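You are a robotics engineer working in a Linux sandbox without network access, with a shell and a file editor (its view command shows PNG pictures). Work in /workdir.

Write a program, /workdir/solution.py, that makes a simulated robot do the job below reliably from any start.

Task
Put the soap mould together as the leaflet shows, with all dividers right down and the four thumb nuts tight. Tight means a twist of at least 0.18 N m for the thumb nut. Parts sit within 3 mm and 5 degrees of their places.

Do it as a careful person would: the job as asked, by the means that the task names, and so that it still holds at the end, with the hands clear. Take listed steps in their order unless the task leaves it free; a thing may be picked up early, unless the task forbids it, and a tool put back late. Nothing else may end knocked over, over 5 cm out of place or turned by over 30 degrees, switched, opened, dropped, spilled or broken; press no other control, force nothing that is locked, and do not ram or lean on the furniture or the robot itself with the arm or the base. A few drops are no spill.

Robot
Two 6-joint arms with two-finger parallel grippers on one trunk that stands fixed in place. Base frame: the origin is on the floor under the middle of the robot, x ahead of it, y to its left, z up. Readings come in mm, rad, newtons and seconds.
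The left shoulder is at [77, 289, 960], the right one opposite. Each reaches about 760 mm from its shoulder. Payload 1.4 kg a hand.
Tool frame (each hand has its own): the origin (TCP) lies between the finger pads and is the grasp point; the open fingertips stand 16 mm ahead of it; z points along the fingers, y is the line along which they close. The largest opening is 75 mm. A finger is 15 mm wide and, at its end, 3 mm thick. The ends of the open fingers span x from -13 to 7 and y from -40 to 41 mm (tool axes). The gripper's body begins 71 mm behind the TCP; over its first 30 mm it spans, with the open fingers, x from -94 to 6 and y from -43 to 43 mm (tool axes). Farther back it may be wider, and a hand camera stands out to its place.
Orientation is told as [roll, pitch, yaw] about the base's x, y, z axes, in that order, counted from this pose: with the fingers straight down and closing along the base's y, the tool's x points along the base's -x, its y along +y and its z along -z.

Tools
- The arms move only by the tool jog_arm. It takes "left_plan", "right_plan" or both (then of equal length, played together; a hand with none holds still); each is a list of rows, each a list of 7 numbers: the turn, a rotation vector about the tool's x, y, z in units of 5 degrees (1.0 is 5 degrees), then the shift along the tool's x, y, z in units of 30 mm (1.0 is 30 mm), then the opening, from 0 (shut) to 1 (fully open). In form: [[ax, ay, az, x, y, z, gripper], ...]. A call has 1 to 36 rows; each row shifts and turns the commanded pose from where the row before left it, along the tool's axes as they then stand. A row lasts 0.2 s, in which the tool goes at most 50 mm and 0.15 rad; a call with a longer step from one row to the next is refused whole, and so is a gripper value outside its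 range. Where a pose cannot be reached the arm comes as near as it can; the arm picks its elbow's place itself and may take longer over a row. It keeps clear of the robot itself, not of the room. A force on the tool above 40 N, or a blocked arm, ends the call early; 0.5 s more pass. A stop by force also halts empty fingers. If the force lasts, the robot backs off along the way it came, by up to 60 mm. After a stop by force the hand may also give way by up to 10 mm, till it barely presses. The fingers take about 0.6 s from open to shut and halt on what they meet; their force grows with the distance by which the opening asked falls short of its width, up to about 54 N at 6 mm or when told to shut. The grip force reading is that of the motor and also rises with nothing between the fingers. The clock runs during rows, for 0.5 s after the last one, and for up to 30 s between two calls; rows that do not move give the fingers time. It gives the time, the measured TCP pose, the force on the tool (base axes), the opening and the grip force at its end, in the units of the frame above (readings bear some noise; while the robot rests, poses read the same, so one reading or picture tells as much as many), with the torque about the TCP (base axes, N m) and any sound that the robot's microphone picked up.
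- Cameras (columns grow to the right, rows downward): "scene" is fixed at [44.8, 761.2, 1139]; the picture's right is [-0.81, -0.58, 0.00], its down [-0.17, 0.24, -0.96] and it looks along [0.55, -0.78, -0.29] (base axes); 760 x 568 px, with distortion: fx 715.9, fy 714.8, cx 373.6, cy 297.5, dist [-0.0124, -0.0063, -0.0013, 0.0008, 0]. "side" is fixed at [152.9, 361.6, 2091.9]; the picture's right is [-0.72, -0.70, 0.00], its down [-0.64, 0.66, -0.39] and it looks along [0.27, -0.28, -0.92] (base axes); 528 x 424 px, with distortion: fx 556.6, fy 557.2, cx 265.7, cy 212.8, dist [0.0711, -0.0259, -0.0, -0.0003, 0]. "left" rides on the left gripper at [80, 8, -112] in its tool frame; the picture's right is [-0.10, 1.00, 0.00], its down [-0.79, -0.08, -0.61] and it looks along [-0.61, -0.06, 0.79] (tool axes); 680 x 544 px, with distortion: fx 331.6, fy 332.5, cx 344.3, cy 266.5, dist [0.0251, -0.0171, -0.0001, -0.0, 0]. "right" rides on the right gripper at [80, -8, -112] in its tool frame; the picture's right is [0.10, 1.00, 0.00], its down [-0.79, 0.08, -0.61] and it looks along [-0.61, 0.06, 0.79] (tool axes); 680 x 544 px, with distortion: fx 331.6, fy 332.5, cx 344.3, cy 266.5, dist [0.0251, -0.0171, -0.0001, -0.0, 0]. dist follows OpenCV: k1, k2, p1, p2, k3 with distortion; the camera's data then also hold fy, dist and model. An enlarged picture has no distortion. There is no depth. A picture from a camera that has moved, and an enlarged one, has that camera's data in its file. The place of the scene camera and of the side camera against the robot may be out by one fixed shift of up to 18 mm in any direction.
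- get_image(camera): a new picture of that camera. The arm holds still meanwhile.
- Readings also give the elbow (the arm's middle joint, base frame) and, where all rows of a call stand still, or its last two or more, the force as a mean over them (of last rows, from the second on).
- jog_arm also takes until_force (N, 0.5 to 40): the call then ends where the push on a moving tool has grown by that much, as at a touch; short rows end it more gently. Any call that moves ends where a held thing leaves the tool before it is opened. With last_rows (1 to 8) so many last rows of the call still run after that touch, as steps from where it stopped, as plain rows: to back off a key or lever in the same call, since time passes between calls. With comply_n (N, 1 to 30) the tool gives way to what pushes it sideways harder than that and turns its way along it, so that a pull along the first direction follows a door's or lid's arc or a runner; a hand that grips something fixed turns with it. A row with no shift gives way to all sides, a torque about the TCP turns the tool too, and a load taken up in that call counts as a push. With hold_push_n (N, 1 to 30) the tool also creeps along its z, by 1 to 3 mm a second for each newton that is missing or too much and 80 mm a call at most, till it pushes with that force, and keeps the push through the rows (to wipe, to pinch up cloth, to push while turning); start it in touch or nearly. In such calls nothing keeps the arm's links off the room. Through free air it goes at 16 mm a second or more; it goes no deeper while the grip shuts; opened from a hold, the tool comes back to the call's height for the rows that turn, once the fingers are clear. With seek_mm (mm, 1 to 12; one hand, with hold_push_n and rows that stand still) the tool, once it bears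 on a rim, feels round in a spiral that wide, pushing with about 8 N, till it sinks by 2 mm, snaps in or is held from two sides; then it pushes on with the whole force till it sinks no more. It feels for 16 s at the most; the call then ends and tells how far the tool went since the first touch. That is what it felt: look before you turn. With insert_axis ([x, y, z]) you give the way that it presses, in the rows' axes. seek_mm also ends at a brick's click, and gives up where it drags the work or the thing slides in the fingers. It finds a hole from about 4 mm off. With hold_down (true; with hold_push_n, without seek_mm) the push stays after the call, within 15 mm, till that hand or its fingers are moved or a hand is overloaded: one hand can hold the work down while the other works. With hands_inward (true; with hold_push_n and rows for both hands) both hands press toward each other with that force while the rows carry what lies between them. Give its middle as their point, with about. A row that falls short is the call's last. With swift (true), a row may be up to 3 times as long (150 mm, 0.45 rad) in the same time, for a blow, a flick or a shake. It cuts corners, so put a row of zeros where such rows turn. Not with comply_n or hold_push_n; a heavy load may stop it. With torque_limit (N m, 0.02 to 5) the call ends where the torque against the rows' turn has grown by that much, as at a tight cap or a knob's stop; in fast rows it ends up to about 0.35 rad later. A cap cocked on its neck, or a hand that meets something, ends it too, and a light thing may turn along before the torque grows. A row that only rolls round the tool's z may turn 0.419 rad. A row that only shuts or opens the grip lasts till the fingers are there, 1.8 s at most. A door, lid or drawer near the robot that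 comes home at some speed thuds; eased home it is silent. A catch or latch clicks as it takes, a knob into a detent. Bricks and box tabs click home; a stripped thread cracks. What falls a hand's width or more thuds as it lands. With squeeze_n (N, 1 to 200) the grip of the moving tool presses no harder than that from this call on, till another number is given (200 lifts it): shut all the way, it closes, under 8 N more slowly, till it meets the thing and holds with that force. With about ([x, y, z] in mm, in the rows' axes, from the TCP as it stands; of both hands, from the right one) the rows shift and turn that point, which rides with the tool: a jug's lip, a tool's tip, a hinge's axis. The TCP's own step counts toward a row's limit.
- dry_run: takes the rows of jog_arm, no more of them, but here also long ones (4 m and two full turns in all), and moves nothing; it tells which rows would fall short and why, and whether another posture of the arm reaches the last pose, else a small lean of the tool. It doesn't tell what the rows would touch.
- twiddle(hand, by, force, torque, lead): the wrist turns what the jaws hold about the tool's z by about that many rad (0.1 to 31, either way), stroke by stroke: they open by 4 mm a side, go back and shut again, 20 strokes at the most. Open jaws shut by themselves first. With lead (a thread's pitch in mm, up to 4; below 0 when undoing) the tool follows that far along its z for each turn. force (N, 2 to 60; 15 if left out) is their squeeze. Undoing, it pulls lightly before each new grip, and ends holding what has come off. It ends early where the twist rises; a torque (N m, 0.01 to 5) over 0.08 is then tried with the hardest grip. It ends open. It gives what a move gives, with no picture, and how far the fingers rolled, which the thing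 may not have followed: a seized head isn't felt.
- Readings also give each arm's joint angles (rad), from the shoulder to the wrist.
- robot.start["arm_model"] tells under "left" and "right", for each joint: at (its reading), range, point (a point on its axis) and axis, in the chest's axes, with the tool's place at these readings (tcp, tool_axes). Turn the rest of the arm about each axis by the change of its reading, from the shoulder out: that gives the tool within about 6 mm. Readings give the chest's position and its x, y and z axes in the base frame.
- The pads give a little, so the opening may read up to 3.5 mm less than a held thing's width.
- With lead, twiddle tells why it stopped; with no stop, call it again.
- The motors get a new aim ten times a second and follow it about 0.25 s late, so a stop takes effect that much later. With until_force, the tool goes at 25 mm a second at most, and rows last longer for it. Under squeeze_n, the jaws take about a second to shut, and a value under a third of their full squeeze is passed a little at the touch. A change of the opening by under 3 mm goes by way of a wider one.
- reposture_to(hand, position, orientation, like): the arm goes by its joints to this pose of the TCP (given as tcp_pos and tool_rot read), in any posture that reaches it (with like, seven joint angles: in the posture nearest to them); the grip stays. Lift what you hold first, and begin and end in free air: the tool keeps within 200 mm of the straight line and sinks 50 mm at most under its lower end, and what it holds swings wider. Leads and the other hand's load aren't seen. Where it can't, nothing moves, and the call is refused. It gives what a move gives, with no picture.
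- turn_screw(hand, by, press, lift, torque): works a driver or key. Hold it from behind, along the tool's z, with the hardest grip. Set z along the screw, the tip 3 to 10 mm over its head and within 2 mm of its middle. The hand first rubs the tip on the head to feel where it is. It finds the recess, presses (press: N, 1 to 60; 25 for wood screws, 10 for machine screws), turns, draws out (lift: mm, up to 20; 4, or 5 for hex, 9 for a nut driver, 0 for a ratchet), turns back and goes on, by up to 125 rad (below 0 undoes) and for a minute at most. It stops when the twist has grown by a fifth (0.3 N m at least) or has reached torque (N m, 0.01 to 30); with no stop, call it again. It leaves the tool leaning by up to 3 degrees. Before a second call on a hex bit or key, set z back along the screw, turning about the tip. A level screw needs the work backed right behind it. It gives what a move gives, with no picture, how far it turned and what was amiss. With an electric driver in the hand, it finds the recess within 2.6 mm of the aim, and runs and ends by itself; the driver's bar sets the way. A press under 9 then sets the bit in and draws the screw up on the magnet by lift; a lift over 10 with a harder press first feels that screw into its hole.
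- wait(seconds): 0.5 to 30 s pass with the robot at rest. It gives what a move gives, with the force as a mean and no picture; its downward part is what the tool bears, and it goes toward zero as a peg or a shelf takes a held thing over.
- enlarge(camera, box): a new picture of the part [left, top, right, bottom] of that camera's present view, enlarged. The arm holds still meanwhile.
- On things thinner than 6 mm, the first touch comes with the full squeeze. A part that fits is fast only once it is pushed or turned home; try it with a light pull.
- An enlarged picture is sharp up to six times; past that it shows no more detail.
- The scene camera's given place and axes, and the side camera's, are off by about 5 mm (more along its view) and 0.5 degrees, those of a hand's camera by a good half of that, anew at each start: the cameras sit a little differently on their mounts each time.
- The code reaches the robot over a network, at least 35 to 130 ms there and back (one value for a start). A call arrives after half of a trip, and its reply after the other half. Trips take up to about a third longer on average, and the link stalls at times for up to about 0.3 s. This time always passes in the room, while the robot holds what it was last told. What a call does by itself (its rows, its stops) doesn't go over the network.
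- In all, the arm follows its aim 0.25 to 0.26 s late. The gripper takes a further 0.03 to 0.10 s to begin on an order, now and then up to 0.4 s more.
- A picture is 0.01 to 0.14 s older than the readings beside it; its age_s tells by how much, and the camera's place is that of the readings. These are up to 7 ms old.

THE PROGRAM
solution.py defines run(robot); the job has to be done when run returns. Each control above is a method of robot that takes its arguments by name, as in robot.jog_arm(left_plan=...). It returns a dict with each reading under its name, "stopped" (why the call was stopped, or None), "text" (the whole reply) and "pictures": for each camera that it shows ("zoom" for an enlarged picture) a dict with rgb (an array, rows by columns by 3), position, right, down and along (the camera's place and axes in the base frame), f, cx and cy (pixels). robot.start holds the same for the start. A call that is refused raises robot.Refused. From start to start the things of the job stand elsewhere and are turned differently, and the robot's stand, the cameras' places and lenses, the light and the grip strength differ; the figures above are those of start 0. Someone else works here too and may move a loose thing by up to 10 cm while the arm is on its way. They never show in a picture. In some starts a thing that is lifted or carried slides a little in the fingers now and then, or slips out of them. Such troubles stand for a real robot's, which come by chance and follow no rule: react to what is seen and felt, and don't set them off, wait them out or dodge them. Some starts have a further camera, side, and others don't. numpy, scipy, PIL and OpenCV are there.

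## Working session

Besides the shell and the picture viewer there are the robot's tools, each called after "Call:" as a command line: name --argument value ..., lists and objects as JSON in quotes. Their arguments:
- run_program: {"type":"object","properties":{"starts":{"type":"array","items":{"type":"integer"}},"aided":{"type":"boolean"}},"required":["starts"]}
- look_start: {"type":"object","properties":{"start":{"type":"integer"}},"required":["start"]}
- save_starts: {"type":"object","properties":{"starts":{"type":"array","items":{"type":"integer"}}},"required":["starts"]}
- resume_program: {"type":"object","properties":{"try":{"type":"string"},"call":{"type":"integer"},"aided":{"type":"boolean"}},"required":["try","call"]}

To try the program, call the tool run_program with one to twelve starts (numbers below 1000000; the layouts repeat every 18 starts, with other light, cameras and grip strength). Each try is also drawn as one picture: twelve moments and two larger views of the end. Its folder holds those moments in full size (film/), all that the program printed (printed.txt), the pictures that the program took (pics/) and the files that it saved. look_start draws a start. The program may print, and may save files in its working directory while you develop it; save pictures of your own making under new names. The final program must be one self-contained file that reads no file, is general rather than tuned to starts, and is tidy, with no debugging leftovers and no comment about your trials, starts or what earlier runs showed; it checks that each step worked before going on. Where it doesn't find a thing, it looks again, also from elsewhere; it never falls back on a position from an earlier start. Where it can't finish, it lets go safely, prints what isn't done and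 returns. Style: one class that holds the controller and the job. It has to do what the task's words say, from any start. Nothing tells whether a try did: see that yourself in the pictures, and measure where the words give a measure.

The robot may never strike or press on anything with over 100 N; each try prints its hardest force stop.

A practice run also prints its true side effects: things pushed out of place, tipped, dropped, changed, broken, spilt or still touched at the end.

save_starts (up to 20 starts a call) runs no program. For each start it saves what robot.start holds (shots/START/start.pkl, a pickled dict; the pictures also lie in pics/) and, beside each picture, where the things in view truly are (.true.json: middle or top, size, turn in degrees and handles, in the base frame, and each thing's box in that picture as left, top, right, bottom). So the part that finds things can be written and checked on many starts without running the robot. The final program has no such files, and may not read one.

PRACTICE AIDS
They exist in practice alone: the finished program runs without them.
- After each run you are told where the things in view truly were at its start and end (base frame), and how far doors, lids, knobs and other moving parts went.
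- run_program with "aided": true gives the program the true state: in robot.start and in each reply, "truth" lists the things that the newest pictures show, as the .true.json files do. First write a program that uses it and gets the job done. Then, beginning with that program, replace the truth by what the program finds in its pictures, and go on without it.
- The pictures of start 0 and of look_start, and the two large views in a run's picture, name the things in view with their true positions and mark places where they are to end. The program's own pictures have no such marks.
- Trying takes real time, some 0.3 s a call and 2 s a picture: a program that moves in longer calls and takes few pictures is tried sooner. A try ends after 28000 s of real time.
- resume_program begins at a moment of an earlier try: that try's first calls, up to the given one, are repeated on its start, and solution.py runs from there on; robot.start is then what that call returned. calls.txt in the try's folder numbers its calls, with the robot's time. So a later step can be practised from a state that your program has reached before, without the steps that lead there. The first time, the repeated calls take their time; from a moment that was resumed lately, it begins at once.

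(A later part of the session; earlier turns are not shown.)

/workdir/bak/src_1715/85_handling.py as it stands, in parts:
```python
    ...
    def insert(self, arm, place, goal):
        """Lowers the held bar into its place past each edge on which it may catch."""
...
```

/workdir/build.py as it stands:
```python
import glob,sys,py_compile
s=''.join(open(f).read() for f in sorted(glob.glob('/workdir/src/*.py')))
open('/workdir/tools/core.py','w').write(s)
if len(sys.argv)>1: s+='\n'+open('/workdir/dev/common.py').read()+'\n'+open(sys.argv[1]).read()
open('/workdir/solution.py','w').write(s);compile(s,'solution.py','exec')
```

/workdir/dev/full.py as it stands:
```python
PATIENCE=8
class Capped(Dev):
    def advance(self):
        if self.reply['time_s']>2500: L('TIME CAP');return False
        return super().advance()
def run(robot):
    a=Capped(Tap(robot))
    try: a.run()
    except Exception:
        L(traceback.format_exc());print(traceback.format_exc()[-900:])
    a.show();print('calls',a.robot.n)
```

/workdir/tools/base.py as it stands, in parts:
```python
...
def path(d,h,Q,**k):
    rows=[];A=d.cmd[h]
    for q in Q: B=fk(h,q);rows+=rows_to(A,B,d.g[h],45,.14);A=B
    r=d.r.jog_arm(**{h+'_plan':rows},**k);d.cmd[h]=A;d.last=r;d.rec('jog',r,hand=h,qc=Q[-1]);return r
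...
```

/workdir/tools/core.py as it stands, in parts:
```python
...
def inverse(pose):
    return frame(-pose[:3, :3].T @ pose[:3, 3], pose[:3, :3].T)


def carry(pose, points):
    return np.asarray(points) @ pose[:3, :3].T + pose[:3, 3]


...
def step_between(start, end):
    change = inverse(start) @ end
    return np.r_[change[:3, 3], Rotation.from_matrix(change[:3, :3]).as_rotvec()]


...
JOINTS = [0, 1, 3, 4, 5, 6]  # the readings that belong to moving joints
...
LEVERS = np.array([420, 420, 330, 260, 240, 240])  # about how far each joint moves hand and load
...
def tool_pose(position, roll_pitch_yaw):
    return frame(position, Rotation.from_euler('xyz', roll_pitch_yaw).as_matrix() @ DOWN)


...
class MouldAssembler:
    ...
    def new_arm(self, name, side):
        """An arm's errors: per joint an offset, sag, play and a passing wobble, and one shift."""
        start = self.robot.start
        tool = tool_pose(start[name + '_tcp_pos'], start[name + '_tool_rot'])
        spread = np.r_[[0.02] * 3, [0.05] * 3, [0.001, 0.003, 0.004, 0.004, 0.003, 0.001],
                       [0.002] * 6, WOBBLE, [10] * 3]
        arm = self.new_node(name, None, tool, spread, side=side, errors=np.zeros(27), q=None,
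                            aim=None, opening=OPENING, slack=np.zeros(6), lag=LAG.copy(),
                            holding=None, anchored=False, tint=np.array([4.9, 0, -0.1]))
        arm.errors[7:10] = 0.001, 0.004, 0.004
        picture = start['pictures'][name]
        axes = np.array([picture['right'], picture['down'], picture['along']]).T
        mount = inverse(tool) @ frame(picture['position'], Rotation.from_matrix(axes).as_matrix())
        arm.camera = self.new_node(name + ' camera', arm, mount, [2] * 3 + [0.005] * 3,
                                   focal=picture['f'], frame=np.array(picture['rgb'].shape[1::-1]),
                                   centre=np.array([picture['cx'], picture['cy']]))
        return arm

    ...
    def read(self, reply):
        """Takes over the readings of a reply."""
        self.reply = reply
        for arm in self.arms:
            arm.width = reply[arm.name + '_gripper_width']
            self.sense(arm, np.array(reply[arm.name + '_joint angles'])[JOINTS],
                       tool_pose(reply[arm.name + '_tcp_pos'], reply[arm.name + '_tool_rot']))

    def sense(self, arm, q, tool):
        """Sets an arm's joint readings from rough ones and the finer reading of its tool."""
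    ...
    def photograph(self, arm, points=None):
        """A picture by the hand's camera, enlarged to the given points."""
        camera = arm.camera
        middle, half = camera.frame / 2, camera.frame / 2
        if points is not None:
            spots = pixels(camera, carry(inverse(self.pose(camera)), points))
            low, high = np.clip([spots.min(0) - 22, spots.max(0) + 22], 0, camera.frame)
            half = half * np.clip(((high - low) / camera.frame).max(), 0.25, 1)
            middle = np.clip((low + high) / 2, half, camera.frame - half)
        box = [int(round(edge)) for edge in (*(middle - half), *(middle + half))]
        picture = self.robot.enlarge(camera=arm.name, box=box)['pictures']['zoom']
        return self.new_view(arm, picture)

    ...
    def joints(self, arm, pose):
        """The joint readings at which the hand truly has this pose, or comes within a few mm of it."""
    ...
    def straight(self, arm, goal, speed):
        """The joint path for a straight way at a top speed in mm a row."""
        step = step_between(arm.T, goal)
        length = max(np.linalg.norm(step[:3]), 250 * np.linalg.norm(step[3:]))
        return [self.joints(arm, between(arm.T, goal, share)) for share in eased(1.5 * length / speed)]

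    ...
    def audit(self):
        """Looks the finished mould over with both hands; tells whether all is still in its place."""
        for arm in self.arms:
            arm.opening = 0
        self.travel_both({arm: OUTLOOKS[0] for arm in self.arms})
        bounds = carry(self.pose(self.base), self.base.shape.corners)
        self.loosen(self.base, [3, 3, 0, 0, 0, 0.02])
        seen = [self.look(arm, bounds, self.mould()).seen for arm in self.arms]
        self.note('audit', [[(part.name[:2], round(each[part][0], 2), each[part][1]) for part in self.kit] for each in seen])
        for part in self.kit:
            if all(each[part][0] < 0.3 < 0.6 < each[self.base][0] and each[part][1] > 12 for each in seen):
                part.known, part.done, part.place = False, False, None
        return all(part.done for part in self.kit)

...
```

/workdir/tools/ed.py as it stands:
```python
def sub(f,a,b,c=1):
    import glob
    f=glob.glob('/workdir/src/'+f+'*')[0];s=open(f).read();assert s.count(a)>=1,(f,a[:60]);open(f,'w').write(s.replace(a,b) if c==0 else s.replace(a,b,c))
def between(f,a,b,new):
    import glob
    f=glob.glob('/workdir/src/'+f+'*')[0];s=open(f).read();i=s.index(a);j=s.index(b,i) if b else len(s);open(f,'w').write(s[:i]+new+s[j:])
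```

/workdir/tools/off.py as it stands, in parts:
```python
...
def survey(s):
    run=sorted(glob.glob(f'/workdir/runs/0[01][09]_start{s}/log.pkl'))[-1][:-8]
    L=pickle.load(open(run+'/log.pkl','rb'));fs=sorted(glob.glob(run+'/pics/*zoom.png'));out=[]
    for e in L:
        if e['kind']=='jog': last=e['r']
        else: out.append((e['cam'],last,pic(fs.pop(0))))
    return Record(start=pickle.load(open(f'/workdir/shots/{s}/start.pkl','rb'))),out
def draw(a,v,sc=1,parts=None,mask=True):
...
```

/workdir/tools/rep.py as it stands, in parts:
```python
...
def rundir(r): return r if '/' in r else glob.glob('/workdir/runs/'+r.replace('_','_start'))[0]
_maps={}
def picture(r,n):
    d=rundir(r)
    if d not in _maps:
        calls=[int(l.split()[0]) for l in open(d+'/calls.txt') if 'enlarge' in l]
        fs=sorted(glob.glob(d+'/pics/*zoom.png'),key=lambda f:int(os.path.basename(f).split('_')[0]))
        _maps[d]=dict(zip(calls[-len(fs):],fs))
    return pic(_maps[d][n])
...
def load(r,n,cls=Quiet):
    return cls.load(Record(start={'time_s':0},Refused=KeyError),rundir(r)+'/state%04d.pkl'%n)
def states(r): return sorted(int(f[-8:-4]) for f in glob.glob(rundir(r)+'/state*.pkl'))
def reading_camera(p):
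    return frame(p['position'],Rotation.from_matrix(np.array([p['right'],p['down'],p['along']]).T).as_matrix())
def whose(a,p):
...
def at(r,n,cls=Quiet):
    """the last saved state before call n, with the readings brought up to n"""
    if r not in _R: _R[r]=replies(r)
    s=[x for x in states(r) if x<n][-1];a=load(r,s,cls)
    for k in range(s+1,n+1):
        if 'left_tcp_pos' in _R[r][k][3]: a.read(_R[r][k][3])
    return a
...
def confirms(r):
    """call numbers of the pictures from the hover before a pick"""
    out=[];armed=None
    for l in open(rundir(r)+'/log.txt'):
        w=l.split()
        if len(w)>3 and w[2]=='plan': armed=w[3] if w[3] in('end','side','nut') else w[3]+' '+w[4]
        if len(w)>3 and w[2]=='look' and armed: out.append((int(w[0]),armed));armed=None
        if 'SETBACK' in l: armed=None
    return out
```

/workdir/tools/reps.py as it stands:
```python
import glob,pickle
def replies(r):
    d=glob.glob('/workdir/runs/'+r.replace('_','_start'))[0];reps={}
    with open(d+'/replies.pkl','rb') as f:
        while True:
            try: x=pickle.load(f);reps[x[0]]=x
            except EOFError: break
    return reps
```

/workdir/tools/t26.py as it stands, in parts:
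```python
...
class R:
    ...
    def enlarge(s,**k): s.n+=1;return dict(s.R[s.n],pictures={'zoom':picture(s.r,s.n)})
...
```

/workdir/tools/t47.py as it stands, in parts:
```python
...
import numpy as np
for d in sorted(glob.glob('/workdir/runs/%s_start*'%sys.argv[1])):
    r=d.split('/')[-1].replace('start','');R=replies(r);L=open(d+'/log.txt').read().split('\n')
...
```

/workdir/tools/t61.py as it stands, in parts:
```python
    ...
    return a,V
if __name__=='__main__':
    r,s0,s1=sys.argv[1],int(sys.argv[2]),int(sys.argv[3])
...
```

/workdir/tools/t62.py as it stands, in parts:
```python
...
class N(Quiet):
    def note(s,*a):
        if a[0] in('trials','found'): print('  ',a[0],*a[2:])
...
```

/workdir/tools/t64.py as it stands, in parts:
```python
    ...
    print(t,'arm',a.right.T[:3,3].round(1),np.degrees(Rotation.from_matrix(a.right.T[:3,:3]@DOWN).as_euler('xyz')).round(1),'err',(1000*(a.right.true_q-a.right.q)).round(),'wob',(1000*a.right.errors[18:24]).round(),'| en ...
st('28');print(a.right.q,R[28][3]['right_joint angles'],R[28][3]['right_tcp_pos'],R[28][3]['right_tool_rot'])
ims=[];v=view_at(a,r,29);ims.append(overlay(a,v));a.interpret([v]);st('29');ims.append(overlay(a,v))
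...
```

View /workdir/v/m.jpg

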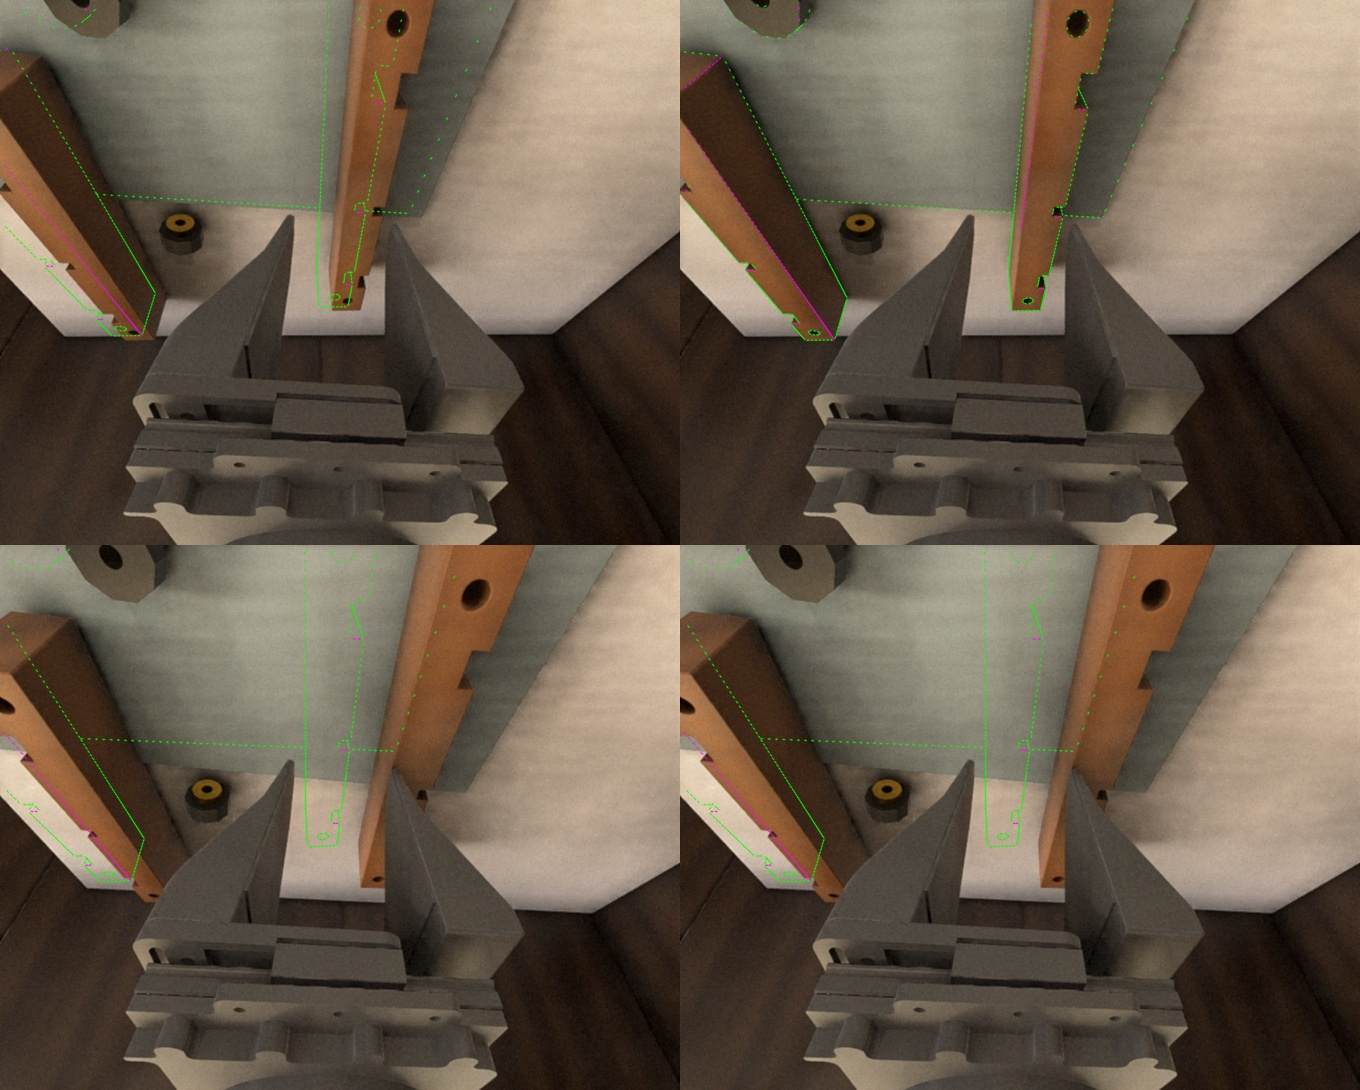

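```bash
cd /workdir/tools && cat > t65.py <<'EOF'
from rep import *
def drift(r,thr=1.0):
    R=replies(r);last=None;out=[];mount={}
    for k in sorted(R):
        if 'left_tcp_pos' in R[k][3] and R[k][1]!='enlarge': last=R[k][3]
        if R[k][1]=='enlarge':
            h=R[k][2]['camera'];picture(r,k) if not _maps.get(rundir(r)) else 0
            j=json.load(open(_maps[rundir(r)][k][:-4]+'.json'))
            m=inverse(tool_pose(last[h+'_tcp_pos'],last[h+'_tool_rot']))@reading_camera(j)
            mount.setdefault(h,[]).append((k,m))
    for h,L in mount.items():
        P=np.median([m[:3,3] for k,m in L],0)
        for k,m in L:
            d=np.linalg.norm(m[:3,3]-P)
            if d>thr: out.append((k,h[0],round(d,1)))
    return sorted(out),sum(map(len,mount.values()))
from rep import _maps
if __name__=='__main__':
    for d in sorted(glob.glob('/workdir/runs/%s_start*'%sys.argv[1])):
        r=os.path.basename(d).replace('start','');print(r,*drift(r))
EOF
python3 t65.py 023;python3 t65.py 022; python3 - <<'EOF'
import sys;sys.path.insert(0,'/workdir/tools')
from reps import replies
R=replies('023_51');print(R[31][3]);print(R[30][2]);print(R[33][3]['text'][:50])
EOF
```

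```text
023_48 [(26, 'r', 1.0)] 64
023_50 [] 51
023_51 [(11, 'l', 1.1), (31, 'r', 1.8), (32, 'r', 23.3), (38, 'l', 1.3), (49, 'r', 2.2), (67, 'l', 1.0), (74, 'l', 1.5), (81, 'l', 1.4), (96, 'l', 1.2), (115, 'l', 1.0), (118, 'l', 1.1), (177, 'l', 1.2), (182, 'l', 1.3), (185, 'l', 1.1)] 71
022_36 [(28, 'r', 1.2), (38, 'l', 1.5), (45, 'l', 1.2), (71, 'l', 2.0), (122, 'l', 1.3), (171, 'l', 1.1), (201, 'l', 1.4), (215, 'l', 1.4), (219, 'r', 1.3), (228, 'l', 1.2), (255, 'l', 1.6), (271, 'r', 1.2), (279, 'l', 1.3), (283, 'r', 1.5), (303, 'l', 1.0), (307, 'r', 1.1)] 110
022_39 [(57, 'r', 1.2), (67, 'l', 1.8), (86, 'l', 1.6), (108, 'l', 1.1), (113, 'l', 1.1), (127, 'l', 2.0), (130, 'l', 1.8), (141, 'l', 1.9), (148, 'l', 1.8), (154, 'l', 1.4), (159, 'l', 1.5), (163, 'l', 1.6), (171, 'l', 1.4), (176, 'l', 1.3), (218, 'l', 1.5), (232, 'l', 1.1), (247, 'l', 1.0), (327, 'l', 4.1), (640, 'l', 1.2)] 222
022_40 [(5, 'l', 1.3), (8, 'l', 1.2), (11, 'l', 1.3), (91, 'l', 1.2), (121, 'l', 1.6), (129, 'l', 1.3), (159, 'l', 1.7), (218, 'l', 1.3), (221, 'l', 1.2), (230, 'l', 1.3), (279, 'l', 1.0), (293, 'l', 1.3), (338, 'r', 1.0)] 105
022_43 [(8, 'l', 1.3), (11, 'l', 1.3), (175, 'l', 1.9), (283, 'l', 1.1)] 105
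022_44 [(8, 'l', 1.2), (11, 'l', 1.3), (75, 'l', 1.0), (102, 'l', 1.0), (125, 'l', 1.2), (138, 'l', 1.0), (142, 'l', 1.8), (167, 'l', 1.8), (189, 'l', 1.1), (203, 'l', 1.1), (306, 'l', 1.1), (311, 'l', 1.0), (465, 'l', 1.0), (476, 'l', 1.1)] 102
022_45 [(30, 'l', 1.2), (33, 'l', 1.1), (88, 'l', 1.4), (91, 'l', 1.2), (99, 'l', 1.1), (102, 'l', 1.1), (110, 'l', 1.0), (141, 'l', 1.5)] 184
022_46 [(8, 'l', 1.1), (11, 'l', 1.1), (106, 'l', 1.8), (135, 'l', 1.3), (172, 'l', 1.0), (191, 'l', 1.1), (236, 'l', 1.1)] 109
022_47 [(6, 'r', 1.2), (11, 'l', 1.2), (47, 'l', 1.1), (51, 'r', 1.2), (79, 'r', 1.2), (89, 'l', 1.2), (94, 'l', 1.1), (105, 'l', 1.4), (119, 'l', 1.1), (123, 'l', 1.6), (127, 'l', 1.3), (134, 'l', 1.2), (138, 'l', 1.8), (165, 'l', 1.5), (169, 'l', 1.6), (199, 'l', 1.4), (202, 'l', 1.2), (214, 'l', 1.3), (254, 'l', 1.1), (266, 'l', 1.2), (374, 'l', 1.2), (394, 'l', 1.2), (486, 'r', 1.1), (525, 'r', 1.3)] 134
022_48 [(126, 'l', 1.0), (237, 'l', 1.0), (293, 'l', 1.2)] 115
022_49 [(5, 'l', 1.2), (11, 'l', 1.3), (111, 'l', 1.3), (138, 'l', 1.2), (169, 'l', 1.1), (319, 'l', 1.0), (341, 'l', 1.2), (353, 'l', 1.6), (387, 'l', 1.2), (391, 'l', 1.1), (512, 'r', 1.0), (725, 'l', 1.3)] 150
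022_50 [(109, 'l', 1.1), (131, 'l', 1.1), (151, 'l', 1.1), (188, 'l', 1.2), (487, 'r', 1.1)] 151
022_51 [(36, 'l', 1.3)] 23
{'stopped': None, 'text': '0.99 times; it has an f, cx and cy of its own', '0.99 times; it has an f, cx and cy of its own': ''}
{'right_plan': [[0.40412114007283195, -0.03809609572931259, -0.2150830963093057, 0.06825502698486237, -0.2707009013112762, 0.04693846148385319, 0.5545685525882245], [-0.018984431634599803, -0.056643535700114586, -0.06569626821150132, 0.10082236398723883, 0.1263308388880508, 0.023160516434885873, 0.5545685525882245], [-0.006121585559257925, -0.06964689499230095, 0.13201389272845884, -0.0005992616026238314, 0.14182686349855278, 0.04500223485796748, 0.5545685525882245], [-0.002587296303869733, -0.0288407238049724, -0.002309662063493535, 0.0005278366927787677, 0.05078798217247898, 0.01880438070202596, 0.5545685525882245], [0.0, 0.0, 0.0, 0.0, 0.0, 0.0, 0.5545685525882245]]}
time_s: 90.4
left_tcp_pos: [278.5, 418.9, 1010.7]
```

```bash
cd /workdir/tools && cat > t66.py <<'EOF'
from rep import *
for run in sys.argv[1:]:
  for d in sorted(glob.glob('/workdir/runs/%s_start*'%run)):
    r=os.path.basename(d).replace('start','')
    try: R=replies(r)
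    except Exception: continue
    looks={int(l.split()[0]):l.strip() for l in open(d+'/log.txt') if ' look ' in l}
    prev=None;out=[]
    for k in sorted(R):
        x=R[k][3]
        if 'left_tcp_pos' in x and R[k][1]=='jog_arm':
            for h in('left','right'):
                e=x[h+'_joint angles'][3]
                if e<0.68 and h+'_plan' in R[k][2]:
                    lk=looks.get(k+1,'')
                    out.append('%d%s %.2f>%.2f n%d%s'%(k,h[0],prev[h+'_joint angles'][3],e,len(R[k][2][h+'_plan']),' ['+' '.join(lk.split()[3:])[:60]+']' if lk else ''))
        if 'left_tcp_pos' in x: prev=x
    if out: print(r,len(out),'; '.join(out[:14]))
EOF
python3 t66.py 021 022 023 | cut -c1-700; python3 - <<'EOF'
import pickle
s=pickle.load(open('/workdir/shots/0/start.pkl','rb'));m=s['arm_model']['right'];print(type(m),[ (j['range']) for j in (m['joints'] if isinstance(m,dict) else m)])
EOF
```

```text
021_18 2 85l 0.92>0.65 n14; 115l 0.77>0.67 n7
021_21 68 52r 0.79>0.67 n7; 287r 1.50>0.64 n18 [right nu 0.91/19 ba 0.87/78]; 295r 0.85>0.58 n7; 296r 0.58>0.61 n11; 297r 0.61>0.56 n10; 298r 0.56>0.58 n11; 299r 0.58>0.59 n10; 300r 0.59>0.61 n11; 301r 0.61>0.57 n10; 302r 0.57>0.61 n11; 303r 0.61>0.60 n10; 304r 0.60>0.56 n11; 305r 0.56>0.55 n10; 306r 0.55>0.60 n11
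021_26 12 223r 1.42>0.61 n8; 224r 0.61>0.65 n12; 225r 0.65>0.62 n11; 226r 0.62>0.65 n12; 227r 0.65>0.64 n11; 228r 0.64>0.63 n12; 229r 0.63>0.66 n11; 230r 0.66>0.65 n12; 231r 0.65>0.65 n11; 232r 0.65>0.65 n12; 233r 0.65>0.66 n11; 234r 0.66>0.67 n12
021_29 1 23l 0.75>0.50 n5 [left ba 0.92/343 SHAKEN board end side side long divider nut]
021_31 23 15r 1.66>0.55 n27 [right ba 0.89/315]; 75l 0.82>0.62 n13; 213r 1.59>0.65 n20 [right nu 0.93/18 ba 0.88/75]; 239r 0.73>0.36 n12; 240r 0.36>0.38 n11; 241r 0.38>0.46 n12; 243r 1.49>0.53 n12; 244r 0.53>0.56 n11; 245r 0.56>0.58 n12; 252r 0.73>0.34 n12; 253r 0.34>0.36 n11; 254r 0.36>0.44 n12; 256r 1.38>0.51 n12; 257r 0.51>0.48 n11
021_33 17 29r 0.73>0.59 n12; 30r 0.59>0.57 n2; 31r 0.57>0.65 n7; 81l 1.56>0.68 n30 [left ba 0.77/81 en 0.62/71 SHAKEN board table left]; 89l 0.72>0.62 n7; 90l 0.62>0.62 n2; 239r 1.41>0.66 n8; 240r 0.66>0.66 n12; 241r 0.66>0.64 n11; 242r 0.64>0.64 n12; 243r 0.64>0.65 n11; 244r 0.65>0.64 n12; 245r 0.64>0.66 n11; 246r 0.66>0.66 n12
021_35 28 209r 0.91>0.60 n8; 210r 0.60>0.62 n13; 211r 0.62>0.61 n12; 212r 0.61>0.61 n13; 213r 0.61>0.63 n12; 214r 0.63>0.61 n13; 215r 0.61>0.63 n12; 216r 0.63>0.62 n13; 217r 0.62>0.63 n12; 218r 0.63>0.62 n13; 219r 0.62>0.64 n12; 220r 0.64>0.64 n13; 224r 0.92>0.62 n8; 225r 0.62>0.59 n13
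022_36 3 136l 0.78>0.66 n7; 213l 0.75>0.44 n10; 237l 0.73>0.64 n7
022_39 2 63r 0.72>0.67 n8; 122l 0.74>0.65 n7
022_40 7 63r 0.79>0.53 n10; 68r 0.96>0.63 n8; 69r 0.63>0.54 n5; 70r 0.54>0.64 n8; 71r 0.64>0.58 n8; 72r 0.58>0.63 n8; 79r 0.71>0.65 n7
022_45 1 499r 0.80>0.65 n7
022_49 58 15r 1.66>0.56 n27 [right ba 0.93/320 lo 0.44/45]; 335r 0.73>0.34 n32; 336r 0.34>0.34 n7; 432r 0.72>0.32 n23; 434r 0.97>0.42 n24; 436r 0.95>0.39 n24; 438r 0.98>0.33 n24; 440r 0.96>0.36 n24; 452r 1.04>0.68 n24; 458r 1.03>0.65 n24; 460r 1.04>0.67 n24; 462r 1.02>0.68 n24; 464r 1.02>0.66 n24; 466r 1.02>0.66 n24
022_51 7 29r 0.73>0.56 n10; 30r 0.56>0.59 n9; 31r 0.59>0.58 n2; 32r 0.58>0.58 n2; 33r 0.58>0.56 n7; 34r 0.56>0.56 n7; 63r 0.86>0.66 n9
023_51 3 30r 0.73>0.52 n5 [right bo 0.13/49 en 0.18/110 en 0.02/132 SHAKEN board end en]; 33r 0.52>0.60 n9; 194r 1.37>0.63 n10Traceback (most recent call last):
  File "<stdin>", line 2, in <module>
KeyError: 'joints'
```

```bash
cd /workdir && python3 - <<'EOF'
import sys;sys.path.insert(0,'/workdir/tools')
from ed import *
sub('50',"""        step = step_between(arm.T, goal)
        length = max(np.linalg.norm(step[:3]), 250 * np.linalg.norm(step[3:]))
""","""        step, swings = step_between(arm.T, goal), (self.joints(arm, goal) - arm.q) * LEVERS
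        length = max(map(np.linalg.norm, (step[:3], 250 * step[3:], 0.65 * swings)))
""")
sub('30',"""        picture = self.robot.enlarge(camera=arm.name, box=box)['pictures']['zoom']
""","""        for _ in range(3):
            picture = self.robot.enlarge(camera=arm.name, box=box)['pictures']['zoom']
            if np.linalg.norm(picture['position'] - carry(arm.reading, camera.mount)) < 1.5:
                break
            self.read(self.robot.wait(seconds=1.5))  # the arm hasn't come to rest yet
""")
sub('20',"""            self.sense(arm, np.array(reply[arm.name + '_joint angles'])[JOINTS],
                       tool_pose(reply[arm.name + '_tcp_pos'], reply[arm.name + '_tool_rot']))
""","""            arm.reading = tool_pose(reply[arm.name + '_tcp_pos'], reply[arm.name + '_tool_rot'])
            self.sense(arm, np.array(reply[arm.name + '_joint angles'])[JOINTS], arm.reading)
""")
sub('20',"""                                   centre=np.array([picture['cx'], picture['cy']]))""","""                                   centre=np.array([picture['cx'], picture['cy']]), mount=mount[:3, 3])""")
EOF
python3 build.py; cd tools; python3 - <<'EOF'
from rep import *
from rep import _maps
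# mount from the start vs. mount in the enlarged pictures
for r,s in(('023_48',48),('023_50',50),('022_44',44)):
    R=replies(r);a=load(r,states(r)[0]);d=rundir(r)
    import itertools
    last=None;ds=[]
    for k in sorted(R):
        if 'left_tcp_pos' in R[k][3]: last=R[k][3]
        if R[k][1]=='enlarge':
            h=R[k][2]['camera'];p=picture(r,k) if d not in _maps else json.load(open(_maps[d][k][:-4]+'.json'))
            if h=='right': ds.append(carry(inverse(tool_pose(last[h+'_tcp_pos'],last[h+'_tool_rot'])),p['position']))
    print(np.median(ds,0),np.std(ds,0))
for s in range(4):
    st=pickle.load(open(f'/workdir/shots/{s}/start.pkl','rb'));print(carry(inverse(tool_pose(st['right_tcp_pos'],st['right_tool_rot'])),st['pictures']['right']['position']))
R=replies('022_49');print([ (k,R[k][1]) for k in R if R[k][1] not in('jog_arm','enlarge')][:5])
EOF
grep -l "wait" /workdir/runs/0*/calls.txt | head -3
```

```text
[  80.25   -8.14 -111.79] [0.29 0.24 0.22]
[  79.7    -7.96 -111.57] [0.18 0.28 0.2 ]
[  80.24   -7.62 -111.83] [0.27 0.29 0.21]
[  79.41   -7.81 -111.48]
[  80.45   -7.96 -111.86]
[  79.5    -8.24 -111.63]
[  80.48   -7.94 -111.68]
[(276, 'reposture_to'), (295, 'reposture_to'), (333, 'reposture_to'), (338, 'reposture_to'), (544, 'reposture_to')]
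/workdir/runs/007_start14/calls.txt
```

```bash
cd /workdir && sed -i 's/carry(arm.reading, camera.mount)) < 1.5:/carry(arm.reading, camera.mount)) < 1.7:/' src/30_vision.py && python3 - <<'EOF'
import sys;sys.path.insert(0,'/workdir/tools')
from ed import *
sub('90',"        self.note('audit', [[(part.name[:2], round(each[part][0], 2), each[part][1]) for part in self.kit] for each in seen])\n","        self.note('audit', [[(part.name[:2], round(s[0], 2), s[1]) for part, s in each.items()] for each in seen])\n")
EOF
sed -i 's/PATIENCE=8/PATIENCE=12/; s/>2500/>2700/' dev/full.py; python3 build.py dev/full.py && python3 tools/names.py; cp -r src bak/src_024
```

```text
undefined set()
self.? {'save', 'show', 'note'} unused methods set()
unused top set()
attr? {'reposture_to', 'query', 'Refused', 'default_rng', 'equations', 'stop', 'wait', 'start', 'note', 'jog_arm', 'standard_t', 'enlarge', 'show'}
```

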